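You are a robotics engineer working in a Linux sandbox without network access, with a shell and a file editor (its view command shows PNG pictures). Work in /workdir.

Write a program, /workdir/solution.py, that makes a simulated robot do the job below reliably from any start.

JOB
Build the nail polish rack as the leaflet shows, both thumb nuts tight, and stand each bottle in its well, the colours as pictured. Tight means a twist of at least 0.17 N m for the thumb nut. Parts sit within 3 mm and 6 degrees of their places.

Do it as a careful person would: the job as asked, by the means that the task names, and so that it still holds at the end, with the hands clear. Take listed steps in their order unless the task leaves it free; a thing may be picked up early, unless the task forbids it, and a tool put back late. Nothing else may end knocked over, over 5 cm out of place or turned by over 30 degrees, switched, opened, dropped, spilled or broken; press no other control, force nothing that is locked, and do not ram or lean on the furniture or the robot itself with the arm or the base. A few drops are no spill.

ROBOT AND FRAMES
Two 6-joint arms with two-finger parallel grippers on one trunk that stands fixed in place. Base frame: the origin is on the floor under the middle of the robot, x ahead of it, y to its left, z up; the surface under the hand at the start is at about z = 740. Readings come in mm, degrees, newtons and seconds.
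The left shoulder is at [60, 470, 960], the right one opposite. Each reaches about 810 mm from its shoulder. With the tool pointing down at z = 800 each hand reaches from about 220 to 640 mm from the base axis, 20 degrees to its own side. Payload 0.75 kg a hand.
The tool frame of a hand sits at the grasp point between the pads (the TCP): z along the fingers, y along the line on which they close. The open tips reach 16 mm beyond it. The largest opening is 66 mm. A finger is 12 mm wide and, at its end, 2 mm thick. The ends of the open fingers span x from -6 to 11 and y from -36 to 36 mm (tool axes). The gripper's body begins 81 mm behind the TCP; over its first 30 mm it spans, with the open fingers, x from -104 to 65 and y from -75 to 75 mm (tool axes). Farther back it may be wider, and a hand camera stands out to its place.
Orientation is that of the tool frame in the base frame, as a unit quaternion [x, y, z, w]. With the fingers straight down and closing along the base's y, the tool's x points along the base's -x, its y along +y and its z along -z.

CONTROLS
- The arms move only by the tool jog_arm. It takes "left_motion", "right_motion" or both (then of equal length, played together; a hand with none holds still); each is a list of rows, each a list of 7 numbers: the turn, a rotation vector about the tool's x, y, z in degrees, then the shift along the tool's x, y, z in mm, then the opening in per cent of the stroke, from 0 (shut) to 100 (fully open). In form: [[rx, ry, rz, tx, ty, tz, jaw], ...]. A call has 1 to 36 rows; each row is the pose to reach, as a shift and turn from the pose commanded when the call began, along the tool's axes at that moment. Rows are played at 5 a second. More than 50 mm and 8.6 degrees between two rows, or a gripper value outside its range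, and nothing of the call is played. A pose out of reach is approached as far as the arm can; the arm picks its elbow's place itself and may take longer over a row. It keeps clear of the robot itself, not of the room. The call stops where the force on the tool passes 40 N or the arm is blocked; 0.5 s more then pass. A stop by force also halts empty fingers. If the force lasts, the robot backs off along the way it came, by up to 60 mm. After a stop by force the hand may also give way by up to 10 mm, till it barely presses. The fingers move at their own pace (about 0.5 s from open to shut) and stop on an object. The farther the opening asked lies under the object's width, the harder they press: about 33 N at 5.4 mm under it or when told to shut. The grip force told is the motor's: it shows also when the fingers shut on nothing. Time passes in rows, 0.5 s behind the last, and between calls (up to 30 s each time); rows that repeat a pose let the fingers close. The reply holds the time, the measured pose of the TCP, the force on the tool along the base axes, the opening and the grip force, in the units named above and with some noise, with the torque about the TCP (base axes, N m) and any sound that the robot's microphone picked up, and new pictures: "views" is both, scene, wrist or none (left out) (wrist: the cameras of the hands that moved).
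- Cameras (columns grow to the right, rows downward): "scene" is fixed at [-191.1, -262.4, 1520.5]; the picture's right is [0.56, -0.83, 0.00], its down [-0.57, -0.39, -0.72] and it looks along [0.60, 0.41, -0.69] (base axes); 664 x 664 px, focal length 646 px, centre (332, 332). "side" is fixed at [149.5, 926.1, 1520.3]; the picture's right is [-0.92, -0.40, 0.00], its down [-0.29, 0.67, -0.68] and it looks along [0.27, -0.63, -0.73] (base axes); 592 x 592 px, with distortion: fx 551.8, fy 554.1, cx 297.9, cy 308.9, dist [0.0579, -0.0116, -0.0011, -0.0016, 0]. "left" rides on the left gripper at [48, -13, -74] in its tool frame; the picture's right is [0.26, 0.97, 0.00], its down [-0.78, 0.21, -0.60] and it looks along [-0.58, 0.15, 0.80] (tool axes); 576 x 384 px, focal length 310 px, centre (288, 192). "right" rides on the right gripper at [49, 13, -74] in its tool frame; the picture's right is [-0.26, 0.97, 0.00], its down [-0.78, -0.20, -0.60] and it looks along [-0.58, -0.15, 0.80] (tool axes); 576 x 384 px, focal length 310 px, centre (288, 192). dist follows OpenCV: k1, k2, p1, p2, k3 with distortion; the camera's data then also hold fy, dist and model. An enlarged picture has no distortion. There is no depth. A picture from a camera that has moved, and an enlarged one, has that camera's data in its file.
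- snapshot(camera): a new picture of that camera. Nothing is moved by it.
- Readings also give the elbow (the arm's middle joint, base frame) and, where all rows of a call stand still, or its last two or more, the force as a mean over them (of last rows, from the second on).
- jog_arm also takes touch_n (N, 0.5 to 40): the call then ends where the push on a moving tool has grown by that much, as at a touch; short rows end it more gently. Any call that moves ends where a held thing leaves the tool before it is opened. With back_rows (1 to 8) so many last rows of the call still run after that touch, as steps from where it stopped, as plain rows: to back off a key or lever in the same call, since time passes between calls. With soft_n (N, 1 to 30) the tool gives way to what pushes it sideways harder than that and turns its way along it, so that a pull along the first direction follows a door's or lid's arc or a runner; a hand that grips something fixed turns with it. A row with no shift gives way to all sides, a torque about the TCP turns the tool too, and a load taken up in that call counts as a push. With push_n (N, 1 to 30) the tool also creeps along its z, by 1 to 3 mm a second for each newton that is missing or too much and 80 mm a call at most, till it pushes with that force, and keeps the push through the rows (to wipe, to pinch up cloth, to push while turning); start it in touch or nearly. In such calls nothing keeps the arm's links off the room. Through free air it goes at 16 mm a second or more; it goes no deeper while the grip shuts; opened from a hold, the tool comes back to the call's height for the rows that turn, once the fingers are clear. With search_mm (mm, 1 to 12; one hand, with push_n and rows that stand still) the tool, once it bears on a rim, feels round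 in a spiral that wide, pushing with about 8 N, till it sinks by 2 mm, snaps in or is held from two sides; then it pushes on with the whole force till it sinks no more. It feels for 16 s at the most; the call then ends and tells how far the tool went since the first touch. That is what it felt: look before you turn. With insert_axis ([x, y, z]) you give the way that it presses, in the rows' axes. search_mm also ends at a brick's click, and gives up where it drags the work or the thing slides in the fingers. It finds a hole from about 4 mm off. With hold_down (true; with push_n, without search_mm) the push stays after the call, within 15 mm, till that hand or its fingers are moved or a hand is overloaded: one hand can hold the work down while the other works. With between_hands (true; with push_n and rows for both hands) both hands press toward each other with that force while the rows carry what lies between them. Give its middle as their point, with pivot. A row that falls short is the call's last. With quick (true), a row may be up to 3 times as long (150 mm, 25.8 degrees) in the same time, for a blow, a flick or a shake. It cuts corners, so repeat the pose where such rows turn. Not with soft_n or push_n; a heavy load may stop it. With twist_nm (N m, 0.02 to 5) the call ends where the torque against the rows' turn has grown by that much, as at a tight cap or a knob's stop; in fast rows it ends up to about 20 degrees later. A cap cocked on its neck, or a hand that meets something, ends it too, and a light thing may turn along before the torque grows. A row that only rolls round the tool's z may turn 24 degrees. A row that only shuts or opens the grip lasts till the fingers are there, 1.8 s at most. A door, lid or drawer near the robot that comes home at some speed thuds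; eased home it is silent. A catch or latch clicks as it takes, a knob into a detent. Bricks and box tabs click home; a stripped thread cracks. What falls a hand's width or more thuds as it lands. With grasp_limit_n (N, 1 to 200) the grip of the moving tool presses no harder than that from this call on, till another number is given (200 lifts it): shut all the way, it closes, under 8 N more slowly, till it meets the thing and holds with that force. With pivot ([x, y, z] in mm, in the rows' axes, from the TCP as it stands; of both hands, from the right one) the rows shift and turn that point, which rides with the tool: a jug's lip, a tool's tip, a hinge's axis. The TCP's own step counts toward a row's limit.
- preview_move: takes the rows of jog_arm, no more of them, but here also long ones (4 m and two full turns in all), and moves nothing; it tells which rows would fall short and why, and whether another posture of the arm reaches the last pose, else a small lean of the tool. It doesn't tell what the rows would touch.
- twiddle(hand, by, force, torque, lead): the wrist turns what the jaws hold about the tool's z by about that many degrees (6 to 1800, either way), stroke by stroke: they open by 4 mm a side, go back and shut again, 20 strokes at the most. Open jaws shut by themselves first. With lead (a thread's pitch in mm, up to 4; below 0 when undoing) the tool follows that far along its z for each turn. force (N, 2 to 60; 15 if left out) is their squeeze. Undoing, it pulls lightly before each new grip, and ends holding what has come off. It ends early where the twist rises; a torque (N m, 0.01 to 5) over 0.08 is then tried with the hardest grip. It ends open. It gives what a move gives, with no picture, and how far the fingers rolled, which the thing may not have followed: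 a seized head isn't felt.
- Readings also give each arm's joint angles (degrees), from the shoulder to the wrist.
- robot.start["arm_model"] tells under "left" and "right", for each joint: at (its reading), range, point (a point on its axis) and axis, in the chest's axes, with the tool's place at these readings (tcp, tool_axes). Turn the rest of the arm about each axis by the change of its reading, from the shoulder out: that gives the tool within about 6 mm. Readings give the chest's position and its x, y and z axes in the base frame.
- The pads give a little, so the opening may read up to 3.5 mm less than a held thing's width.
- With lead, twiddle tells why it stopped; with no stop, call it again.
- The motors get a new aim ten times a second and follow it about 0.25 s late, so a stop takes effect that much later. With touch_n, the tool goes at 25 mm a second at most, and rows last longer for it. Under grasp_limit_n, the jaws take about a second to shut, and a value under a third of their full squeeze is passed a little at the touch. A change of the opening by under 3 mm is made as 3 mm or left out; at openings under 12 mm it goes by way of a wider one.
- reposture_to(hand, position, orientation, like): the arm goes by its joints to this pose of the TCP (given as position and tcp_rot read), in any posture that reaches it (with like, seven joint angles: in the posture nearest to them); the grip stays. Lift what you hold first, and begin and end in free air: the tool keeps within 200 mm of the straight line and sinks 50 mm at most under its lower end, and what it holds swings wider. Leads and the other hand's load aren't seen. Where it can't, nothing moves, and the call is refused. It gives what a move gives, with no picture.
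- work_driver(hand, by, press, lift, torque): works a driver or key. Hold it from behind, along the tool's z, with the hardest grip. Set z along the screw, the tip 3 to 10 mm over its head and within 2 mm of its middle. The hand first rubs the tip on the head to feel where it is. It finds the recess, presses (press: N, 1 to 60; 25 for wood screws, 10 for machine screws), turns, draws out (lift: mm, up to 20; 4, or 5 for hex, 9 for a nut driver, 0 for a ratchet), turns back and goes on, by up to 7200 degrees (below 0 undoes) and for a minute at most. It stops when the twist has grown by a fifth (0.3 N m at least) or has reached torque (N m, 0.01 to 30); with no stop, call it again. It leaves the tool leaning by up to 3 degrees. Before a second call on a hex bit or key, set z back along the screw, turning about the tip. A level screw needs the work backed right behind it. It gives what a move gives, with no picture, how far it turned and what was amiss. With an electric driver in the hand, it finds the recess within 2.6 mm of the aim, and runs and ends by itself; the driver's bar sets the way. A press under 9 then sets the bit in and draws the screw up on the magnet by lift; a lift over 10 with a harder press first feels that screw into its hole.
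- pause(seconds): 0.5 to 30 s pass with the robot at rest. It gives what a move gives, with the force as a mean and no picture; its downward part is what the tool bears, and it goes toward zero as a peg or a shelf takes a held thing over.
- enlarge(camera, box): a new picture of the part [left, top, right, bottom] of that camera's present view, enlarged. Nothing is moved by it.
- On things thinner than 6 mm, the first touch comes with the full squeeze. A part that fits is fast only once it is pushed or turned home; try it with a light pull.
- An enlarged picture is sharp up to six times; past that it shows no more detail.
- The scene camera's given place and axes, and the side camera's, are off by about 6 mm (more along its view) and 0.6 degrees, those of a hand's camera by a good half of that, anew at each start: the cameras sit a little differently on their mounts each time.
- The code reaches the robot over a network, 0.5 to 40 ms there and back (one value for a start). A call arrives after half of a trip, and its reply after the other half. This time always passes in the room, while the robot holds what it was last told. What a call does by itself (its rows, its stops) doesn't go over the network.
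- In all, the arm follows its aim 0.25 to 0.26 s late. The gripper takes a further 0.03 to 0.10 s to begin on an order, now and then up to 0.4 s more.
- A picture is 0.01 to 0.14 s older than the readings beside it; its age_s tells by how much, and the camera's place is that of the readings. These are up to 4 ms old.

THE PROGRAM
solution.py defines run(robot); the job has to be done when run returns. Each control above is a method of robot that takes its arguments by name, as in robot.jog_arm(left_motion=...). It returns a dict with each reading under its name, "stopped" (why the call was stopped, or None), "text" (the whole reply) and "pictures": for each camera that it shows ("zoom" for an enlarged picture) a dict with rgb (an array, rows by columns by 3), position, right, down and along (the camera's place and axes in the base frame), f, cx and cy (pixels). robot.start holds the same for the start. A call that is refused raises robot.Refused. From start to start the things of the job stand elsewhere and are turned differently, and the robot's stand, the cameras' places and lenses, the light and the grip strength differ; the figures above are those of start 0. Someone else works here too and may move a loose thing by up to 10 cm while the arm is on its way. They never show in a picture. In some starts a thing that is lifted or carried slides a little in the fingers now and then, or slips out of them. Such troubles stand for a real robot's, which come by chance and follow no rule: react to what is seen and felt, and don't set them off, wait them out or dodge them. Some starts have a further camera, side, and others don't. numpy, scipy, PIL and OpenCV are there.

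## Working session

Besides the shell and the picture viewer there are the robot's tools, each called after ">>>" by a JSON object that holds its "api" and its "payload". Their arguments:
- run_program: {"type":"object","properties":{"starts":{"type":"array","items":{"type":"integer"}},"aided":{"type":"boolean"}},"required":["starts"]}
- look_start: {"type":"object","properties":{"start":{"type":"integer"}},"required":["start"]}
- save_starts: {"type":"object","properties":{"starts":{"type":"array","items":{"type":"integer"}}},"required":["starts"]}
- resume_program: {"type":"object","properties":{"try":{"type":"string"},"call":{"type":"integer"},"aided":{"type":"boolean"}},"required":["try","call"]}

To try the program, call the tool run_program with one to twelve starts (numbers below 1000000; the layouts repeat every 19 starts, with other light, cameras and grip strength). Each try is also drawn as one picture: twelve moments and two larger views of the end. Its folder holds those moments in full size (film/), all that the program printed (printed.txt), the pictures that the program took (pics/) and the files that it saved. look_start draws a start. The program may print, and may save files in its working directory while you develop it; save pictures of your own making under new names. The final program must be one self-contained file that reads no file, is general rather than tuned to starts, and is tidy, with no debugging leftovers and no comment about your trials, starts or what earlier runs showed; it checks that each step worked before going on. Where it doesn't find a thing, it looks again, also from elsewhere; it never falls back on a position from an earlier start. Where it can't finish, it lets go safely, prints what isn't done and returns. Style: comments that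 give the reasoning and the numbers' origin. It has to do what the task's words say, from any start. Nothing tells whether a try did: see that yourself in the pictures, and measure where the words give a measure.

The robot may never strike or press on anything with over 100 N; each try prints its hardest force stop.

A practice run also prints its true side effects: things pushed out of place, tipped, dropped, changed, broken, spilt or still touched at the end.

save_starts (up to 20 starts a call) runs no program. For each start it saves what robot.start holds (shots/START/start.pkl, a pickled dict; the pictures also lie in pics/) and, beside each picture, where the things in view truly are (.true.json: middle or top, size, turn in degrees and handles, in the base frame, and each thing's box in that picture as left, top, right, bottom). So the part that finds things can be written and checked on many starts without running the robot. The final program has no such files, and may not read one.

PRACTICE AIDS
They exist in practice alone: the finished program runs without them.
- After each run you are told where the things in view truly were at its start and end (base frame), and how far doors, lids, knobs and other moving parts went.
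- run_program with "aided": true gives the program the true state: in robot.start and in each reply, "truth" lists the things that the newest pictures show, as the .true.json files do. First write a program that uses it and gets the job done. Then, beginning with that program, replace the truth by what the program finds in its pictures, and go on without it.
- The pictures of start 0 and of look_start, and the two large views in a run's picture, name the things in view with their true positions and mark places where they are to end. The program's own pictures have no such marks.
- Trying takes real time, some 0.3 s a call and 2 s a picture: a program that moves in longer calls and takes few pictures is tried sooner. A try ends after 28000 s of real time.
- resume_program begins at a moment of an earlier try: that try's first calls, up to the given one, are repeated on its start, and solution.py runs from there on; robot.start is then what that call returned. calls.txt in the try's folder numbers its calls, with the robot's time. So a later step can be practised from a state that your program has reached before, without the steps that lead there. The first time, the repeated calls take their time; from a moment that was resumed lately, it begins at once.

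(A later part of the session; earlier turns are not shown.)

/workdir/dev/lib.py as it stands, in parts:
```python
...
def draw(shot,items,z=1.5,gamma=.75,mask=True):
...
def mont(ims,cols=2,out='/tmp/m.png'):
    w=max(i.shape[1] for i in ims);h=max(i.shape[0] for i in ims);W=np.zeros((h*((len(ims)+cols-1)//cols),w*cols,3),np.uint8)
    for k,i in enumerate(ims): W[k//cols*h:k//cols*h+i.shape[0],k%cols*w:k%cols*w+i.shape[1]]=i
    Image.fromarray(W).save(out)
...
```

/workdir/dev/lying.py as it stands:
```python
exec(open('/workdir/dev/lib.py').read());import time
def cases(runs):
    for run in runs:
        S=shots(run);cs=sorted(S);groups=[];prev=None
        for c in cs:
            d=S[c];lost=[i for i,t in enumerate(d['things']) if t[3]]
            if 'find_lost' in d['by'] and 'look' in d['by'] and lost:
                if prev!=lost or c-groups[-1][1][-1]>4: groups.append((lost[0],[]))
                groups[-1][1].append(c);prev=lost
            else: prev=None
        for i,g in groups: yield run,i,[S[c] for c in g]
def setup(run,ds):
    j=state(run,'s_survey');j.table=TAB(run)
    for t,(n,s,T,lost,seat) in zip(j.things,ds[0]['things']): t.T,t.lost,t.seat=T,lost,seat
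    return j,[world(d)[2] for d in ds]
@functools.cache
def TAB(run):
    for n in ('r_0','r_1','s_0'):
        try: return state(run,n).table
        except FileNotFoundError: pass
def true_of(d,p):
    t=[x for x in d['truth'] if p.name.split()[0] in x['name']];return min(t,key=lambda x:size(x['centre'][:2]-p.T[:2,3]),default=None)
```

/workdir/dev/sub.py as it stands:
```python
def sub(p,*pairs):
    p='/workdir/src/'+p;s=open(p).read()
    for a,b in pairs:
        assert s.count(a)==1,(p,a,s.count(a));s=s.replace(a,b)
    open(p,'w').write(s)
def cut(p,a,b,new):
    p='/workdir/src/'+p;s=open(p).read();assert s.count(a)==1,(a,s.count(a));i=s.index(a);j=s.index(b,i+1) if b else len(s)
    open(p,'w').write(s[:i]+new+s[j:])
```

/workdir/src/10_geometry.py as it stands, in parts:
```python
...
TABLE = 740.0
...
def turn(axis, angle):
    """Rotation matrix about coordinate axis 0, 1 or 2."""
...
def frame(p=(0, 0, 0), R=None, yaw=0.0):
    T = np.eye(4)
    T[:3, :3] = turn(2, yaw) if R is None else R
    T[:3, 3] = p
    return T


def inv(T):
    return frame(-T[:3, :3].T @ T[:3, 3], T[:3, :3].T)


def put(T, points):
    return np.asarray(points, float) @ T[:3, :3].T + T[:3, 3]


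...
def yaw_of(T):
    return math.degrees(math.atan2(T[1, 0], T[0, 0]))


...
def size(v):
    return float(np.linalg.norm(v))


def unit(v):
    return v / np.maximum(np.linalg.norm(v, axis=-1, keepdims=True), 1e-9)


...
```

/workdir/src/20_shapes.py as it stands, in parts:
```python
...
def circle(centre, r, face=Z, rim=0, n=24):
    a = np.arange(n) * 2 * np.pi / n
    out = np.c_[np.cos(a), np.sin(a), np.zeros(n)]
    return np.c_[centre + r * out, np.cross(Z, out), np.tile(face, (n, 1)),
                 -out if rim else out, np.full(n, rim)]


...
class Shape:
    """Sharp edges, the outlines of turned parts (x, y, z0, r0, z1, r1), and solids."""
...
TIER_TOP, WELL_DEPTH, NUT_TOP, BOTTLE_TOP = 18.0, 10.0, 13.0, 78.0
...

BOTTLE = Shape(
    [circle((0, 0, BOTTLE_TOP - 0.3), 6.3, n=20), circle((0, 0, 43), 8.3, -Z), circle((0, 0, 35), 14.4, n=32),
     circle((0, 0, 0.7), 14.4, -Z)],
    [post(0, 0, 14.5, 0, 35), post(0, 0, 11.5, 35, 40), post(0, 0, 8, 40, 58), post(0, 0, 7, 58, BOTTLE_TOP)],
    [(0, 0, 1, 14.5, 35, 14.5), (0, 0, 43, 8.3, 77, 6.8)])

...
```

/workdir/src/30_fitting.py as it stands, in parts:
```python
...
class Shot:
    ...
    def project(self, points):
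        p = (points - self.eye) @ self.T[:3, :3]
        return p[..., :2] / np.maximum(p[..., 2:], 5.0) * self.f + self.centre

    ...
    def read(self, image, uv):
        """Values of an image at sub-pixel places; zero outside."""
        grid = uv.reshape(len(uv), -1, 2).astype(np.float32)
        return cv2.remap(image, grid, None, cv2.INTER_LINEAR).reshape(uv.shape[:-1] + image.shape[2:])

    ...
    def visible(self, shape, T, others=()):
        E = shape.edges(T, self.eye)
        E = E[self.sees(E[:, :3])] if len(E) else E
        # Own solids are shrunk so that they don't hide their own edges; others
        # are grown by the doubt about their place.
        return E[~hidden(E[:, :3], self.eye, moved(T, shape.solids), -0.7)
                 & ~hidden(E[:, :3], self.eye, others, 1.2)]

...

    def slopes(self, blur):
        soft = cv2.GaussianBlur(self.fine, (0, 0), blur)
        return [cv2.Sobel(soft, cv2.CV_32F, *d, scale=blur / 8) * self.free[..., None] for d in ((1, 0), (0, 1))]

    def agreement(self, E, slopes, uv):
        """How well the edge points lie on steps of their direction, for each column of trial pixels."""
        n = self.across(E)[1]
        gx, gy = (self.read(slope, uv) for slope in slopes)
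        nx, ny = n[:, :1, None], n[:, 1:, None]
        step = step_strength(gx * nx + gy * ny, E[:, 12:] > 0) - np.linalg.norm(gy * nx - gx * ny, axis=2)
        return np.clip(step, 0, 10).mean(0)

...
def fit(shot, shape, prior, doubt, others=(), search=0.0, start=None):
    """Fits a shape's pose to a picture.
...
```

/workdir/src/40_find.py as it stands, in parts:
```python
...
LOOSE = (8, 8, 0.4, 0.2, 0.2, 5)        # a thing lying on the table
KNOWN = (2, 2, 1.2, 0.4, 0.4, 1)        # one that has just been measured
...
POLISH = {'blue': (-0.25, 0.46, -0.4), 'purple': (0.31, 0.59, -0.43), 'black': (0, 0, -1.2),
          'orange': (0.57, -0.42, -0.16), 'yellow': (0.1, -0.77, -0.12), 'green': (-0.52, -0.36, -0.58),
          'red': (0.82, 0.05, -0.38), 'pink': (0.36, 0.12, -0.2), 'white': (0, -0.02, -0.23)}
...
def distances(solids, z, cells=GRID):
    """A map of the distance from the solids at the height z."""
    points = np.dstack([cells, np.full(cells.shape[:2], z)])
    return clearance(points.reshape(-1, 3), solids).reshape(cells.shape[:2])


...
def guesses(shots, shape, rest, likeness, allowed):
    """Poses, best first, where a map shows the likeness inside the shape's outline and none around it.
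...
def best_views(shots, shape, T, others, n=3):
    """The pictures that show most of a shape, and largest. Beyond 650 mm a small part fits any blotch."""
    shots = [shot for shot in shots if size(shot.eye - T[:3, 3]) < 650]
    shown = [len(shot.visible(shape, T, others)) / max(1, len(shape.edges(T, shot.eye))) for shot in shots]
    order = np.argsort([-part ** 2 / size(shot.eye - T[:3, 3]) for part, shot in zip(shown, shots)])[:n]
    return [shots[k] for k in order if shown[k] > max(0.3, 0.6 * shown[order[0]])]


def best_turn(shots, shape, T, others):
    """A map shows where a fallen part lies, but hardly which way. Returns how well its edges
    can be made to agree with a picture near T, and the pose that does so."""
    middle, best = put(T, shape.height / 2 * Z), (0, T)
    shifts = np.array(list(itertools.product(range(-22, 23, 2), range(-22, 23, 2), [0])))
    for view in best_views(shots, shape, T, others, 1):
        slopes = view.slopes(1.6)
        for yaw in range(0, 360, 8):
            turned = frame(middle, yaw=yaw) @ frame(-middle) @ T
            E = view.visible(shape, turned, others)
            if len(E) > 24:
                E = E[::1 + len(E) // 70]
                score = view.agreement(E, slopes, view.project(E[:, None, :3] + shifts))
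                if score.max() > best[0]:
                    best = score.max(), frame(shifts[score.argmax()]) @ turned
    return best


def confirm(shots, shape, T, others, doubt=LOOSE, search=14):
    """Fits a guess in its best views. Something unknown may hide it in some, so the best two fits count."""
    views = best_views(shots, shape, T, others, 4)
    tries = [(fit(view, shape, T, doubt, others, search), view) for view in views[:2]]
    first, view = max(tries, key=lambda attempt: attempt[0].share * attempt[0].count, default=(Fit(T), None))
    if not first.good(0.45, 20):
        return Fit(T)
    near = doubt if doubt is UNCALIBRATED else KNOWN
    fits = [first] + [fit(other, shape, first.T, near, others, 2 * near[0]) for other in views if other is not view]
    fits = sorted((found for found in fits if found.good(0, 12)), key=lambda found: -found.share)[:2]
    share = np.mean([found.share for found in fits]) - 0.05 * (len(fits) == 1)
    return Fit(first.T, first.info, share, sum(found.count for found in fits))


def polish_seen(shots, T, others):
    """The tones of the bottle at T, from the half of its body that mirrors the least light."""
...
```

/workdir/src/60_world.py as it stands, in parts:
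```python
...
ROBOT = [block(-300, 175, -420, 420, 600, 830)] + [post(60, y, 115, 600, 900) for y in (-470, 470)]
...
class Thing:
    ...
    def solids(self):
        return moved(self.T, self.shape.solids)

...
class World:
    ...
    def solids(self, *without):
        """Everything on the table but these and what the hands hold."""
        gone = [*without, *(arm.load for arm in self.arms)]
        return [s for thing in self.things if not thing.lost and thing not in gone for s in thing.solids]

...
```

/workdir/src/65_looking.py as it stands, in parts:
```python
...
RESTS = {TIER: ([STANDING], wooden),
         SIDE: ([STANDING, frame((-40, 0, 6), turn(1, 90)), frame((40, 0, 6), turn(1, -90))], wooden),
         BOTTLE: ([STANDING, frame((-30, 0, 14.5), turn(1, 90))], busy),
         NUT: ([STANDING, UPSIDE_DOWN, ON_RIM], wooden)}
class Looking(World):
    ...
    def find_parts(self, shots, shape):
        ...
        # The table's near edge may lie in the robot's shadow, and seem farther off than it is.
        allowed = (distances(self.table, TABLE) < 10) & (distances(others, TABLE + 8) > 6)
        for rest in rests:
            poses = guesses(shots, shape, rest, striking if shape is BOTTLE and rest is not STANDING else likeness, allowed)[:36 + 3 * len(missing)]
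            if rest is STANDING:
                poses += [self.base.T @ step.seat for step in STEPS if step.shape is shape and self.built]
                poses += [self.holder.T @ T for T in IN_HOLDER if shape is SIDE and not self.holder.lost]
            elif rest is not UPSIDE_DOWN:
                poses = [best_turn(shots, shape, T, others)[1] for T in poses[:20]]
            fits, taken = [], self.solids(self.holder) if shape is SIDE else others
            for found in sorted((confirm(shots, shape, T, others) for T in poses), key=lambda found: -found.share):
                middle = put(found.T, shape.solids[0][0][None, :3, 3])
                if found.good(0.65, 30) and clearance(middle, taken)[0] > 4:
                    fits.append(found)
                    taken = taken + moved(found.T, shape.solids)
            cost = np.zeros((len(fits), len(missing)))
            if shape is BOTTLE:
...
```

View /tmp/m.png

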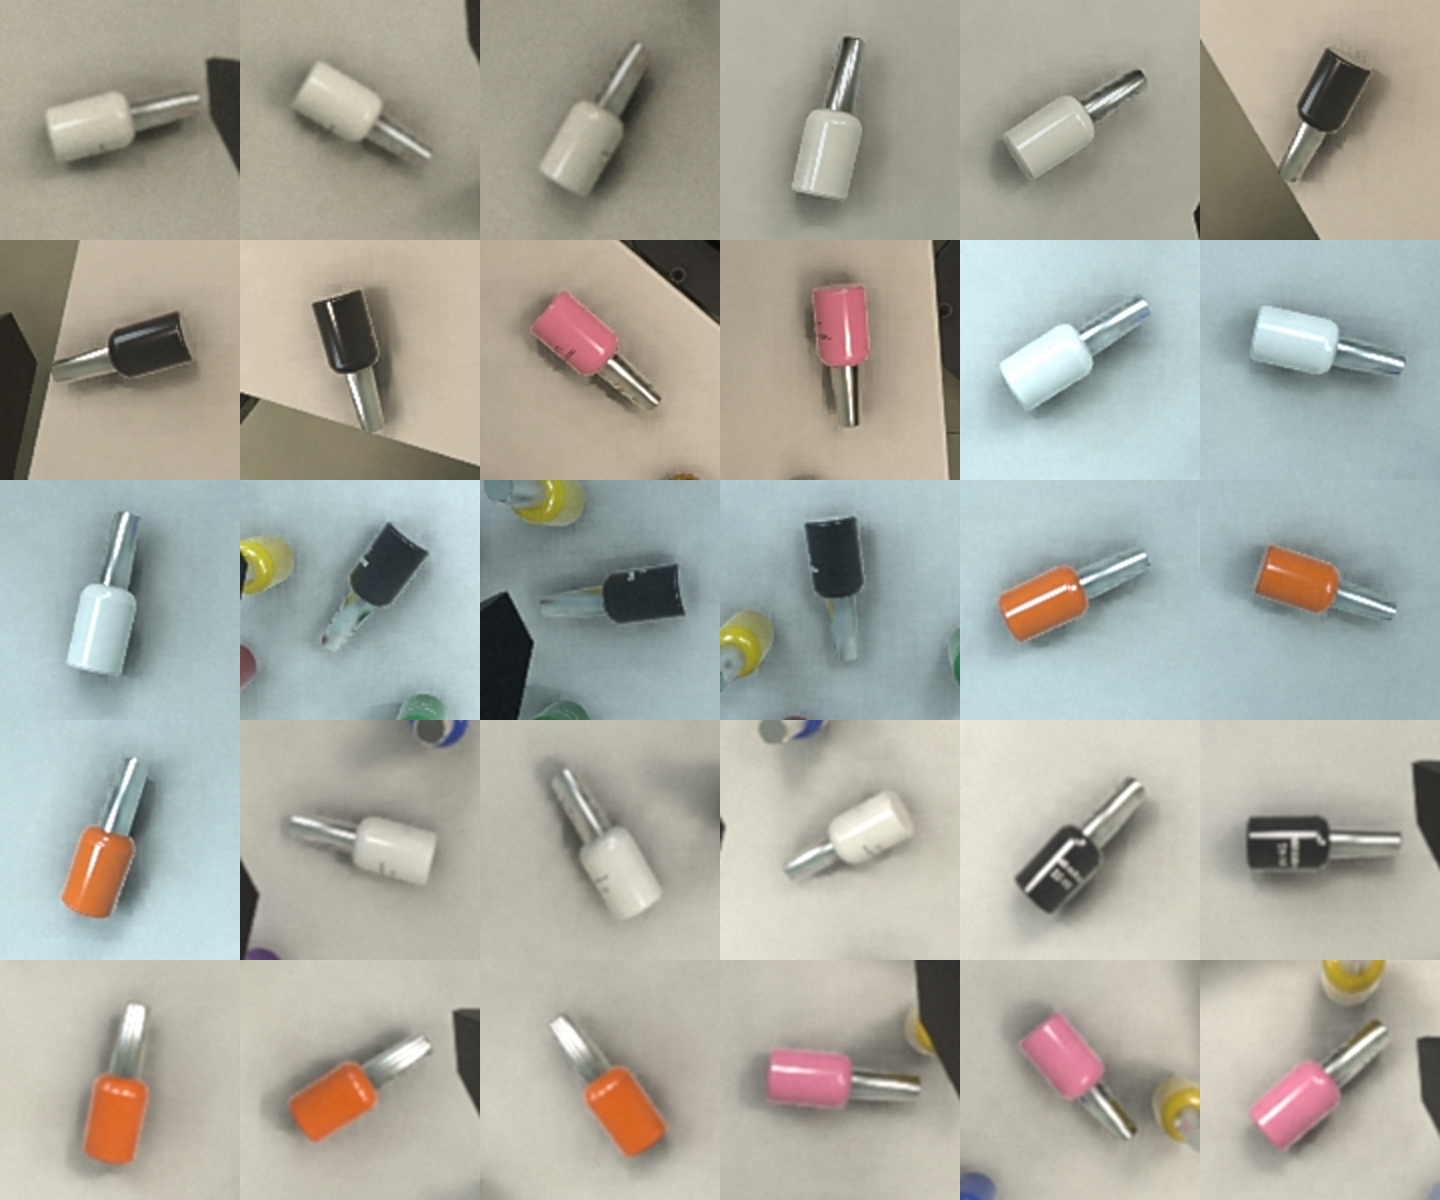

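```bash
cd /workdir; cat > /tmp/ly.py <<'E'
exec(open('/workdir/dev/lying.py').read())
runs=['035_start82','035_start75','035_start62','035_start67']
def lying_cases():
  for run,i,ds in cases(runs):
    j,S=setup(run,ds);p=j.things[i]
    t=true_of(ds[0],p) or true_of(ds[-1],p)
    if t is None or t['centre'][2]<700: continue
    yield run,j,p,S,t
def true_pose(S,p,t):
    c=np.array(t['centre']);best=(0,None)
    T=frame((*c[:2],754.5),turn(1,90))@frame(-39*Z)
    T=best_turn(S,BOTTLE,T,[])[1]
    return fit(S[0],BOTTLE,T,LOOSE,[],4).T
E
cat > /tmp/t2.py <<'E'
exec(open('/tmp/ly.py').read())
ims=[]
for run,j,p,S,t in lying_cases():
    if p.shape is not BOTTLE: continue
    T=true_pose(S,p,t)
    s=min(S,key=lambda s:abs(unit(s.eye-put(T,39*Z))@T[:3,2]))
    T=fit(s,BOTTLE,T,LOOSE,[],4).T
    # rectified on the plane through the axis
    a=T[:3,2];e=unit(s.eye-put(T,39*Z));b=unit(np.cross(a,e))
    zs,rs=np.meshgrid(np.arange(-8,86,.2),np.arange(-22,22,.2))
    P=T[:3,3]+zs[...,None]*a+rs[...,None]*b
    im=cv2.remap(s.rgb,s.project(P).astype(np.float32),None,cv2.INTER_CUBIC)
    for z in range(0,81,5):
        for r in range(-20,21,5): cv2.circle(im,(int((z+8)*5),int((r+22)*5)),1,(0,0,255) if z%10==0 and r%10==0 else (0,200,255),-1)
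    ims.append(im);print(run,p.name,round(e@a,2))
mont(ims,3)
E
python3 /tmp/t2.py
```

```text
035_start82 white bottle -0.04
035_start75 white bottle -0.12
035_start75 black bottle -0.19
035_start75 pink bottle -0.12
035_start62 white bottle -0.02
035_start62 black bottle -0.21
035_start62 orange bottle -0.01
035_start67 white bottle 0.1
035_start67 black bottle -0.01
035_start67 orange bottle 0.06
035_start67 pink bottle -0.04
```

View /tmp/m.png

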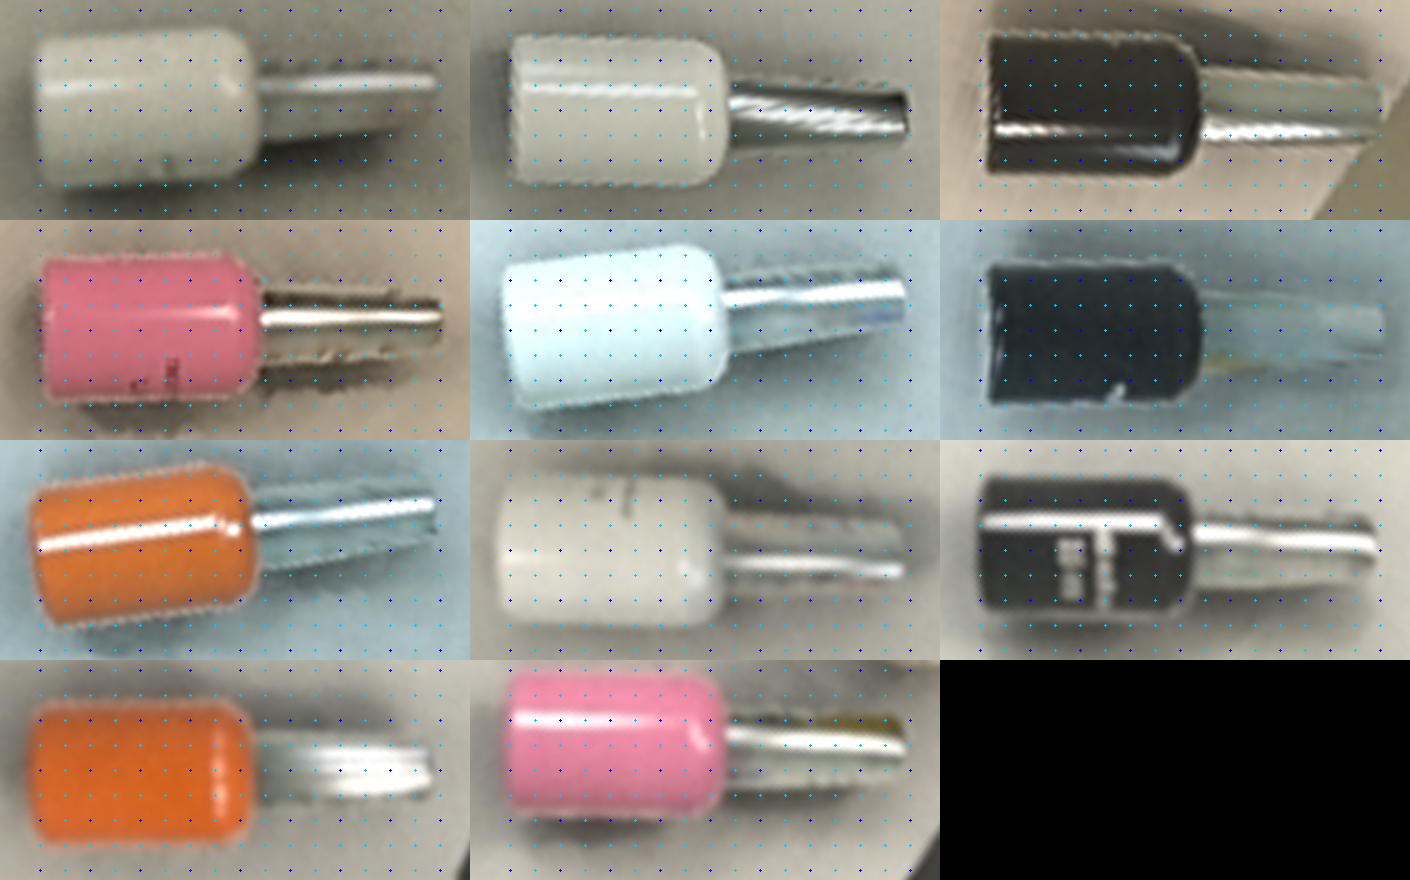

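```bash
cd /workdir; cp -r src /tmp/src_before; cat > /tmp/e.py <<'E'
exec(open('/workdir/dev/sub.py').read())
sub('20_shapes.py',("""BOTTLE = Shape(
    [circle((0, 0, BOTTLE_TOP - 0.3), 6.3, n=20), circle((0, 0, 43), 8.3, -Z), circle((0, 0, 35), 14.4, n=32),
     circle((0, 0, 0.7), 14.4, -Z)],""","""# A bottle's shoulder is rounded, so its ring shows only from well above or against what lies behind it.
SHOULDER_RING = circle((0, 0, 35), 14.4, n=32)
SHOULDER_RING[:, 6:9] = SHOULDER_RING[:, 9:12] = unit(Z - 0.8 * SHOULDER_RING[:, 9:12])
BOTTLE = Shape(
    [circle((0, 0, BOTTLE_TOP - 0.3), 6.3, n=20), circle((0, 0, 43), 8.3, -Z), SHOULDER_RING,
     circle((0, 0, 0.7), 14.4, -Z)],"""),
("[(0, 0, 1, 14.5, 35, 14.5), (0, 0, 43, 8.3, 77, 6.8)])","[(0, 0, 1, 14.5, 35, 14.5), (0, 0, 37.5, 14.2, 42, 10.8), (0, 0, 43, 8.3, 77, 6.8)])"))
E
python3 /tmp/e.py
cat > /tmp/t3.py <<'E'
exec(open('/tmp/ly.py').read())
for run,j,p,S,t in lying_cases():
    if p.shape is not BOTTLE: continue
    c=np.array(t['centre']);res=[]
    T0=true_pose(S,p,t);m=put(T0,39*Z)
    out=[]
    for s in S:
        fs=[fit(s,BOTTLE,frame(m,yaw=a)@frame(-m)@T0,LOOSE,[],3) for a in range(-12,13,3)]
        f=max(fs,key=lambda f:f.contrast);g=fs[4]
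        out.append(f'{f.share:.2f}/{f.count}/{yaw_of(f.T@inv(T0)):.0f} ({g.share:.2f}/{yaw_of(g.T@inv(T0)):.0f})')
    print(run,p.name,*out,polish_seen(S,f.T,[])-POLISH[p.name.split()[0]],sep='  ')
E
python3 /tmp/t3.py
```

```text
035_start82  white bottle  0.81/83/0 (0.80/0)  0.92/82/-0 (0.91/-0)  0.88/84/1 (0.85/0)  [-0.01  0.    0.07]
035_start75  white bottle  0.82/74/-0 (0.81/-0)  0.79/79/-3 (0.78/-3)  [-0.01  0.02  0.18]
035_start75  black bottle  0.67/67/-1 (0.63/-0)  0.69/68/-2 (0.68/-2)  0.70/70/-2 (0.60/0)  [-0.03 -0.02 -0.  ]
035_start75  pink bottle  0.90/80/0 (0.84/0)  0.87/87/1 (0.87/1)  [0.05 0.02 0.11]
035_start62  white bottle  0.74/74/7 (0.69/5)  0.80/75/7 (0.67/3)  0.87/82/7 (0.68/3)  [ 0.   -0.    0.15]
035_start62  black bottle  0.65/64/-0 (0.64/0)  0.67/66/1 (0.68/1)  0.64/64/2 (0.60/-0)  [-0.06  0.02 -0.05]
035_start62  orange bottle  0.79/70/9 (0.63/-0)  0.58/57/-0 (0.54/-1)  0.75/77/8 (0.58/2)  [ 0.09 -0.17  0.25]
035_start67  white bottle  0.77/77/1 (0.72/0)  0.82/74/-3 (0.81/-3)  0.79/77/-4 (0.76/-2)  [-0.02  0.01  0.06]
035_start67  black bottle  0.72/72/0 (0.71/0)  0.69/69/-1 (0.65/0)  [-0.02 -0.    0.09]
035_start67  orange bottle  0.75/77/-0 (0.75/-0)  0.66/59/4 (0.66/4)  0.78/70/2 (0.76/2)  [ 0.1  -0.2   0.19]
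035_start67  pink bottle  0.54/51/-0 (0.53/-0)  0.66/66/-9 (0.52/-0)  0.52/52/-1 (0.52/-1)  [-0.   -0.03  0.14]
```

```bash
cd /workdir; cat > /tmp/t4.py <<'E'
exec(open('/tmp/ly.py').read())
ims=[]
for run,j,p,S,t in lying_cases():
    if p.shape is not BOTTLE or p.name[0] not in 'bpo': continue
    T0=true_pose(S,p,t);m=put(T0,39*Z)
    for s in S[:2]:
        fs=[fit(s,BOTTLE,frame(m,yaw=a)@frame(-m)@T0,LOOSE,[],3) for a in range(-12,13,3)]
        f=max(fs,key=lambda f:f.contrast)
        im=draw(s,[(BOTTLE,f.T,[])],z=3);c=(s.project(m[None])[0]*3).astype(int)
        ims.append(cv2.copyMakeBorder(im,200,200,200,200,0)[c[1]+30:c[1]+370,c[0]+30:c[0]+370])
mont(ims[:16],4)
E
python3 /tmp/t4.py
```

```text
(no output)
```

View /tmp/m.png

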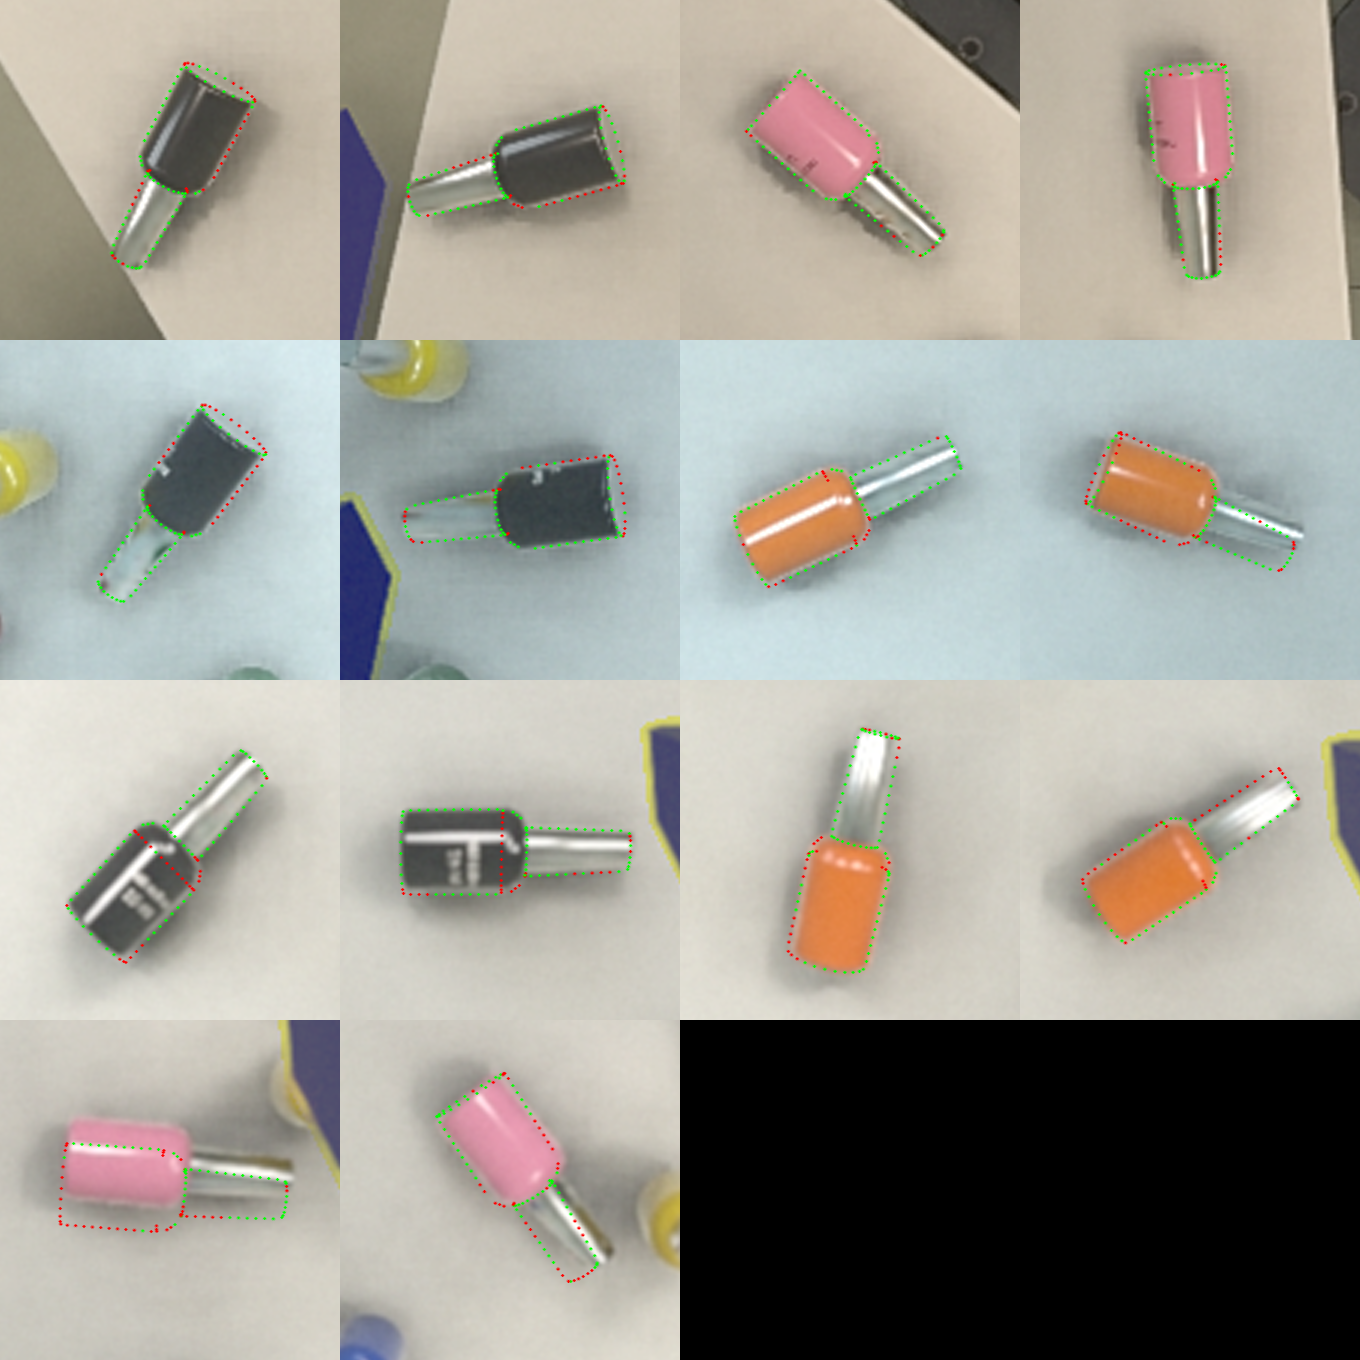

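```bash
cd /workdir; cat > /tmp/e.py <<'E'
exec(open('/workdir/dev/sub.py').read())
cut('40_find.py','def best_turn','def confirm','''def best_turn(shots, shape, T, others):
    """A map shows where a fallen part lies, but hardly which way. Returns the pose near T whose edges agree
    best with the pictures; several are asked, as a highlight looks like an edge but moves with the camera."""
    views = best_views(shots, shape, T, others)

    def search(poses, yaws, shifts, blur):
        slopes, options = [view.slopes(blur) for view in views], []
        shifts = np.array(list(itertools.product(shifts, shifts, [0])))
        for start, yaw in itertools.product(poses, yaws):
            middle = put(start, shape.height / 2 * Z)
            turned, score = frame(middle, yaw=yaw) @ frame(-middle) @ start, np.zeros(len(shifts))
            for view, slope in zip(views, slopes):
                E = view.visible(shape, turned, others)
                if len(E) > 24:
                    E = E[::1 + len(E) // 60]
                    score += view.agreement(E, slope, view.project(E[:, None, :3] + shifts))
            options.append((score.max(), frame(shifts[score.argmax()]) @ turned))
        return [pose for _, pose in sorted(options, key=lambda option: -option[0])]

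    rough = search([T], range(0, 360, 9), np.arange(-21, 22, 3), 2.4)
    return search(rough[:3], np.arange(-6, 7, 2), np.arange(-4, 5), 1.0)[0]


''')
sub('30_fitting.py',("""    def slopes(self, blur):
        soft = cv2.GaussianBlur(self.fine, (0, 0), blur)
        return [cv2.Sobel(soft, cv2.CV_32F, *d, scale=blur / 8) * self.free[..., None] for d in ((1, 0), (0, 1))]
""","""    def slopes(self, blur):
        soft = cv2.GaussianBlur(self.fine, (0, 0), blur)
        return [cv2.Sobel(soft, cv2.CV_32F, *d, scale=blur / 8) * self.free[..., None] for d in ((1, 0), (0, 1))]
"""))
sub('65_looking.py',("best_turn(shots, shape, T, others)[1] for","best_turn(shots, shape, T, others) for"))
E
python3 /tmp/e.py; sed -i 's/others)\[1\]//; s/\[\])\[1\]/[])/' /tmp/ly.py
cat > /tmp/t5.py <<'E'
exec(open('/tmp/ly.py').read())
for run,j,p,S,t in lying_cases():
    if p.shape is not BOTTLE: continue
    c=np.array(t['centre']);others=j.solids()+ROBOT;rest=RESTS[BOTTLE][0][1]
    allowed = (distances(j.table, TABLE) < 10) & (distances(others, TABLE + 8) > 6)
    for n in (1,len(S)):
        t0=time.time();G=guesses(S[:n],BOTTLE,rest,striking,allowed)[:20];out=[]
        for k,T in enumerate(G):
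            T=best_turn(S[:n],BOTTLE,T,others);f=confirm(S[:n],BOTTLE,T,others,search=0)
            if f.share>0:
                v=best_views(S[:n],BOTTLE,f.T,others);ct=np.mean([fit(s,BOTTLE,f.T,KNOWN,others).contrast for s in v] or [0])
                out.append((f.share,f.count,ct,size(put(f.T,39*Z)[:2]-c[:2]),size(polish_seen(S[:n],f.T,others)-POLISH[p.name.split()[0]]),k))
        out.sort(reverse=True);F=lambda o:'%.2f/%d c%.0f d%.0f col%.2f #%d'%o
        print(run[-2:],p.name[:5],n,len(G),'%.0fs'%(time.time()-t0),'T:',*[F(o) for o in out if o[3]<8][:1],' F:',*[F(o)+';' for o in out if o[3]>40][:2])
E
python3 /tmp/t5.py
```

```text
82 white 1 10 5s T: 0.75/82 c19 d2 col0.11 #1  F: 0.45/23 c20 d326 col1.24 #0;
82 white 3 19 14s T: 0.89/166 c20 d1 col0.08 #1  F:
75 white 1 20 10s T: 0.77/74 c22 d3 col0.17 #4  F: 0.59/23 c14 d263 col0.52 #18; 0.53/22 c15 d295 col0.58 #17;
75 white 2 20 14s T: 0.74/141 c22 d1 col0.18 #6  F: 0.53/47 c17 d185 col0.80 #19; 0.52/33 c0 d206 colnan #17;
75 black 1 9 5s T: 0.57/62 c18 d3 col0.06 #0  F:
75 black 3 15 10s T: 0.70/141 c20 d3 col0.05 #0  F:
75 pink  1 20 9s T: 0.79/75 c18 d3 col0.05 #0  F:
75 pink  2 20 12s T: 0.85/161 c18 d3 col0.12 #0  F:
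62 white 1 7 4s T: 0.69/74 c19 d6 col0.19 #1  F:
62 white 3 18 12s T: 0.83/156 c22 d7 col0.14 #1  F: 0.57/42 c9 d261 col0.23 #2;
62 black 1 20 8s T: 0.60/64 c15 d8 col0.06 #0  F: 0.78/58 c17 d243 col1.15 #2; 0.49/30 c4 d123 col0.75 #15;
62 black 3 20 21s T: 0.67/131 c16 d8 col0.07 #0  F: 0.78/58 c17 d243 col1.15 #2; 0.59/27 c19 d258 colnan #17;
62 orang 1 6 4s T: 0.73/69 c15 d7 col0.30 #0  F:
62 orang 3 11 14s T: 0.77/147 c15 d6 col0.31 #1  F: 0.44/40 c8 d300 col0.72 #3; 0.43/45 c8 d298 col0.70 #4;
67 white 1 20 9s T: 0.65/62 c15 d2 col0.10 #2  F: 0.45/22 c4 d249 col0.40 #9; 0.43/21 c7 d254 col0.21 #19;
67 white 3 20 12s T: 0.81/145 c14 d2 col0.07 #4  F: 0.52/45 c11 d457 col0.35 #2; 0.45/22 c4 d249 col0.40 #19;
67 black 1 11 4s T:  F:
67 black 2 14 8s T:  F: 0.39/75 c9 d144 col0.18 #4;
67 orang 1 18 8s T: 0.70/76 c14 d2 col0.30 #2  F: 0.55/28 c9 d123 col0.89 #4;
67 orang 3 20 15s T: 0.73/140 c13 d2 col0.29 #2  F: 0.55/69 c11 d165 col0.71 #17; 0.51/43 c8 d313 col0.43 #9;
67 pink  1 17 7s T:  F: 0.61/39 c9 d219 col0.43 #1; 0.58/31 c9 d219 colnan #7;
67 pink  3 20 14s T: 0.79/154 c12 d1 col0.17 #4  F: 0.70/67 c9 d219 col0.76 #13; 0.62/62 c10 d220 col0.79 #3;
```

```bash
cd /workdir; cat > /tmp/t6.py <<'E'
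exec(open('/tmp/ly.py').read());runs=runs[3:]
ims=[]
for run,j,p,S,t in lying_cases():
    if p.name[:4] not in('blac','pink'): continue
    c=np.array(t['centre']);others=j.solids()+ROBOT;rest=RESTS[BOTTLE][0][1]
    allowed = (distances(j.table, TABLE) < 10) & (distances(others, TABLE + 8) > 6)
    for n in (1,len(S)):
        G=guesses(S[:n],BOTTLE,rest,striking,allowed)[:20]
        for k,T in enumerate(G):
            if size(put(T,39*Z)[:2]-c[:2])<45:
                T2=best_turn(S[:n],BOTTLE,T,others);f=confirm(S[:n],BOTTLE,T2,others,search=0)
                print(p.name,n,k,put(T,39*Z)-c,put(T2,39*Z)-c,f.share)
                s=S[0];im=draw(s,[(BOTTLE,T,[]),(BOTTLE,T2,[])],z=2);u=(s.project(c[None])[0]*2).astype(int)
                ims.append(cv2.copyMakeBorder(im,200,200,200,200,0)[u[1]+50:u[1]+350,u[0]+50:u[0]+350])
mont(ims,4)
E
python3 /tmp/t6.py
```

```text
black bottle 1 0 [ 2.94 -0.95 -0.5 ] [ 8.94  5.05 -0.5 ] 0.444949494949495
black bottle 2 1 [ 2.94 -0.95 -0.5 ] [ 8.94  5.05 -0.5 ] 0.45044504450445044
pink bottle 1 0 [ 5.22  1.06 -0.5 ] [ 8.22  4.06 -0.5 ] 0.5031914893617021
pink bottle 3 4 [ 5.22  1.06 -0.5 ] [ 0.22  1.06 -0.5 ] 0.7942553191489361
```

View /tmp/m.png

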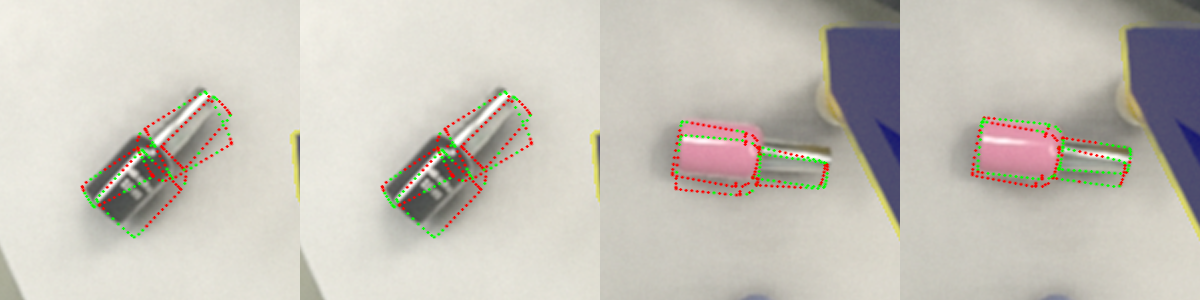

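```bash
cd /workdir; cat > /tmp/e.py <<'E'
exec(open('/workdir/dev/sub.py').read())
sub('30_fitting.py',("def agreement(self, E, slopes, uv):","def agreement(self, E, slopes, uv, most=10):"),("np.clip(step, 0, 10).mean(0)","np.clip(step, 0, most).mean(0)"))
sub('40_find.py',("view.project(E[:, None, :3] + shifts))\n            options","view.project(E[:, None, :3] + shifts), 22)\n            options"),
("""    rough = search([T], range(0, 360, 9), np.arange(-21, 22, 3), 2.4)
    return search(rough[:3], np.arange(-6, 7, 2), np.arange(-4, 5), 1.0)[0]""","""    rough = search([T], range(0, 360, 9), np.arange(-21, 22, 3), 2.0)
    return search([T, *rough[:3]], np.arange(-9, 10, 2), np.arange(-6, 7), 1.0)[0]"""))
E
python3 /tmp/e.py; python3 /tmp/t5.py
```

```text
82 white 1 10 7s T: 0.75/82 c19 d2 col0.11 #1  F: 0.43/22 c20 d326 col1.24 #0;
82 white 3 19 23s T: 0.89/166 c20 d1 col0.08 #1  F:
75 white 1 20 15s T: 0.76/73 c22 d3 col0.17 #4  F: 0.57/23 c13 d262 col0.52 #18; 0.52/32 c11 d275 col0.59 #5;
75 white 2 20 17s T: 0.73/140 c21 d1 col0.18 #6  F: 0.52/70 c12 d276 col0.55 #8; 0.52/46 c17 d185 col0.80 #19;
75 black 1 9 5s T: 0.62/67 c19 d3 col0.06 #0  F:
75 black 3 15 13s T: 0.62/123 c18 d3 col0.05 #0  F:
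75 pink  1 20 11s T: 0.62/60 c16 d5 col0.18 #0  F: 0.67/29 c10 d267 col0.67 #13;
75 pink  2 20 10s T: 0.67/127 c15 d4 col0.09 #0  F:
62 white 1 7 3s T: 0.69/74 c19 d6 col0.19 #1  F:
62 white 3 18 12s T: 0.84/157 c22 d7 col0.14 #1  F: 0.55/41 c8 d261 col0.24 #2;
62 black 1 20 9s T: 0.62/66 c15 d8 col0.06 #0  F: 0.78/58 c17 d243 col1.16 #2; 0.70/41 c9 d183 col1.07 #9;
62 black 3 20 17s T: 0.68/134 c16 d8 col0.08 #0  F: 0.76/57 c17 d243 col1.15 #2; 0.74/66 c10 d181 col0.74 #14;
62 orang 1 6 3s T: 0.73/69 c15 d7 col0.30 #0  F:
62 orang 3 11 13s T: 0.77/148 c15 d6 col0.31 #1  F: 0.44/44 c8 d297 col0.70 #4; 0.43/43 c8 d297 col0.70 #3;
67 white 1 20 11s T: 0.68/64 c15 d2 col0.10 #2  F: 0.53/31 c7 d206 col0.39 #17; 0.50/21 c8 d104 col0.61 #4;
67 white 3 20 13s T: 0.80/143 c14 d2 col0.07 #4  F: 0.43/22 c10 d241 col0.54 #8;
67 black 1 11 8s T: 0.66/71 c20 d2 col0.07 #0  F:
67 black 2 14 14s T: 0.68/136 c19 d2 col0.07 #1  F:
67 orang 1 18 11s T: 0.67/73 c13 d2 col0.29 #2  F:
67 orang 3 20 22s T: 0.73/140 c13 d2 col0.29 #2  F: 0.55/68 c11 d165 col0.71 #17; 0.47/57 c6 d165 col0.61 #19;
67 pink  1 17 8s T:  F: 0.62/32 c8 d219 colnan #7; 0.54/20 c13 d380 colnan #4;
67 pink  3 20 19s T: 0.53/97 c10 d7 col0.16 #4  F: 0.72/70 c10 d219 col0.76 #13; 0.63/63 c10 d220 col0.79 #3;
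```

```bash
cd /workdir; cat > /tmp/e.py <<'E'
exec(open('/workdir/dev/sub.py').read())
sub('30_fitting.py',("""    def slopes(self, blur):
        soft = cv2.GaussianBlur(self.fine, (0, 0), blur)
""","""    def slopes(self, blur, gloss=1):
        \"\"\"The picture's gradients, without highlights narrower than `gloss` pixels.\"\"\"
        soft = cv2.GaussianBlur(cv2.morphologyEx(self.fine, cv2.MORPH_OPEN, np.ones((gloss, gloss))), (0, 0), blur)
"""))
sub('40_find.py',("view.slopes(blur) for","view.slopes(blur, 7) for"))
E
python3 /tmp/e.py; python3 /tmp/t5.py
```

```text
82 white 1 10 7s T: 0.76/83 c19 d2 col0.11 #1  F: 0.49/25 c20 d326 col1.24 #0;
82 white 3 19 22s T: 0.89/166 c20 d1 col0.08 #1  F: 0.54/42 c6 d168 col0.50 #6;
75 white 1 20 15s T: 0.76/73 c22 d3 col0.17 #4  F: 0.63/36 c15 d295 col0.58 #17; 0.47/23 c15 d250 col0.91 #13;
75 white 2 20 20s T: 0.73/140 c21 d1 col0.18 #6  F: 0.53/53 c12 d276 col0.63 #8; 0.52/46 c17 d185 col0.80 #19;
75 black 1 9 5s T: 0.57/62 c18 d3 col0.06 #0  F:
75 black 3 15 12s T: 0.70/141 c20 d3 col0.05 #0  F:
75 pink  1 20 9s T: 0.79/75 c18 d3 col0.05 #0  F:
75 pink  2 20 12s T: 0.85/161 c18 d3 col0.12 #0  F:
62 white 1 7 6s T: 0.69/74 c19 d6 col0.19 #1  F:
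62 white 3 18 14s T: 0.82/155 c22 d7 col0.14 #1  F: 0.50/37 c9 d262 col0.26 #2;
62 black 1 20 8s T: 0.62/66 c15 d8 col0.06 #0  F: 0.78/58 c17 d243 col1.16 #2; 0.70/41 c9 d183 col1.07 #9;
62 black 3 20 25s T: 0.69/135 c16 d8 col0.07 #0  F: 0.78/58 c17 d243 col1.16 #2; 0.74/66 c10 d181 col0.74 #14;
62 orang 1 6 3s T: 0.74/70 c15 d7 col0.30 #0  F:
62 orang 3 11 11s T: 0.77/147 c15 d6 col0.31 #1  F: 0.47/46 c8 d290 col0.71 #6; 0.44/44 c8 d297 col0.70 #4;
67 white 1 20 12s T: 0.69/65 c14 d2 col0.10 #2  F: 0.53/31 c7 d206 col0.39 #17; 0.53/22 c8 d104 col0.61 #4;
67 white 3 20 11s T: 0.80/144 c14 d2 col0.07 #4  F: 0.47/22 c4 d250 col0.39 #9; 0.43/22 c10 d241 col0.54 #8;
67 black 1 11 7s T: 0.66/71 c20 d2 col0.07 #0  F:
67 black 2 14 13s T: 0.69/137 c19 d2 col0.07 #1  F:
67 orang 1 18 15s T: 0.50/56 c12 d2 col0.27 #2  F: 0.61/23 c15 d173 col0.71 #13;
67 orang 3 20 22s T: 0.73/140 c13 d2 col0.29 #2  F: 0.56/66 c11 d164 col0.71 #17; 0.44/53 c6 d165 col0.61 #19;
67 pink  1 17 9s T: 0.61/61 c10 d2 col0.18 #0  F: 0.66/42 c9 d219 col0.43 #7; 0.59/30 c9 d218 colnan #1;
67 pink  3 20 20s T: 0.76/148 c12 d2 col0.15 #4  F: 0.70/67 c10 d219 col0.76 #13; 0.63/63 c10 d220 col0.79 #3;
```

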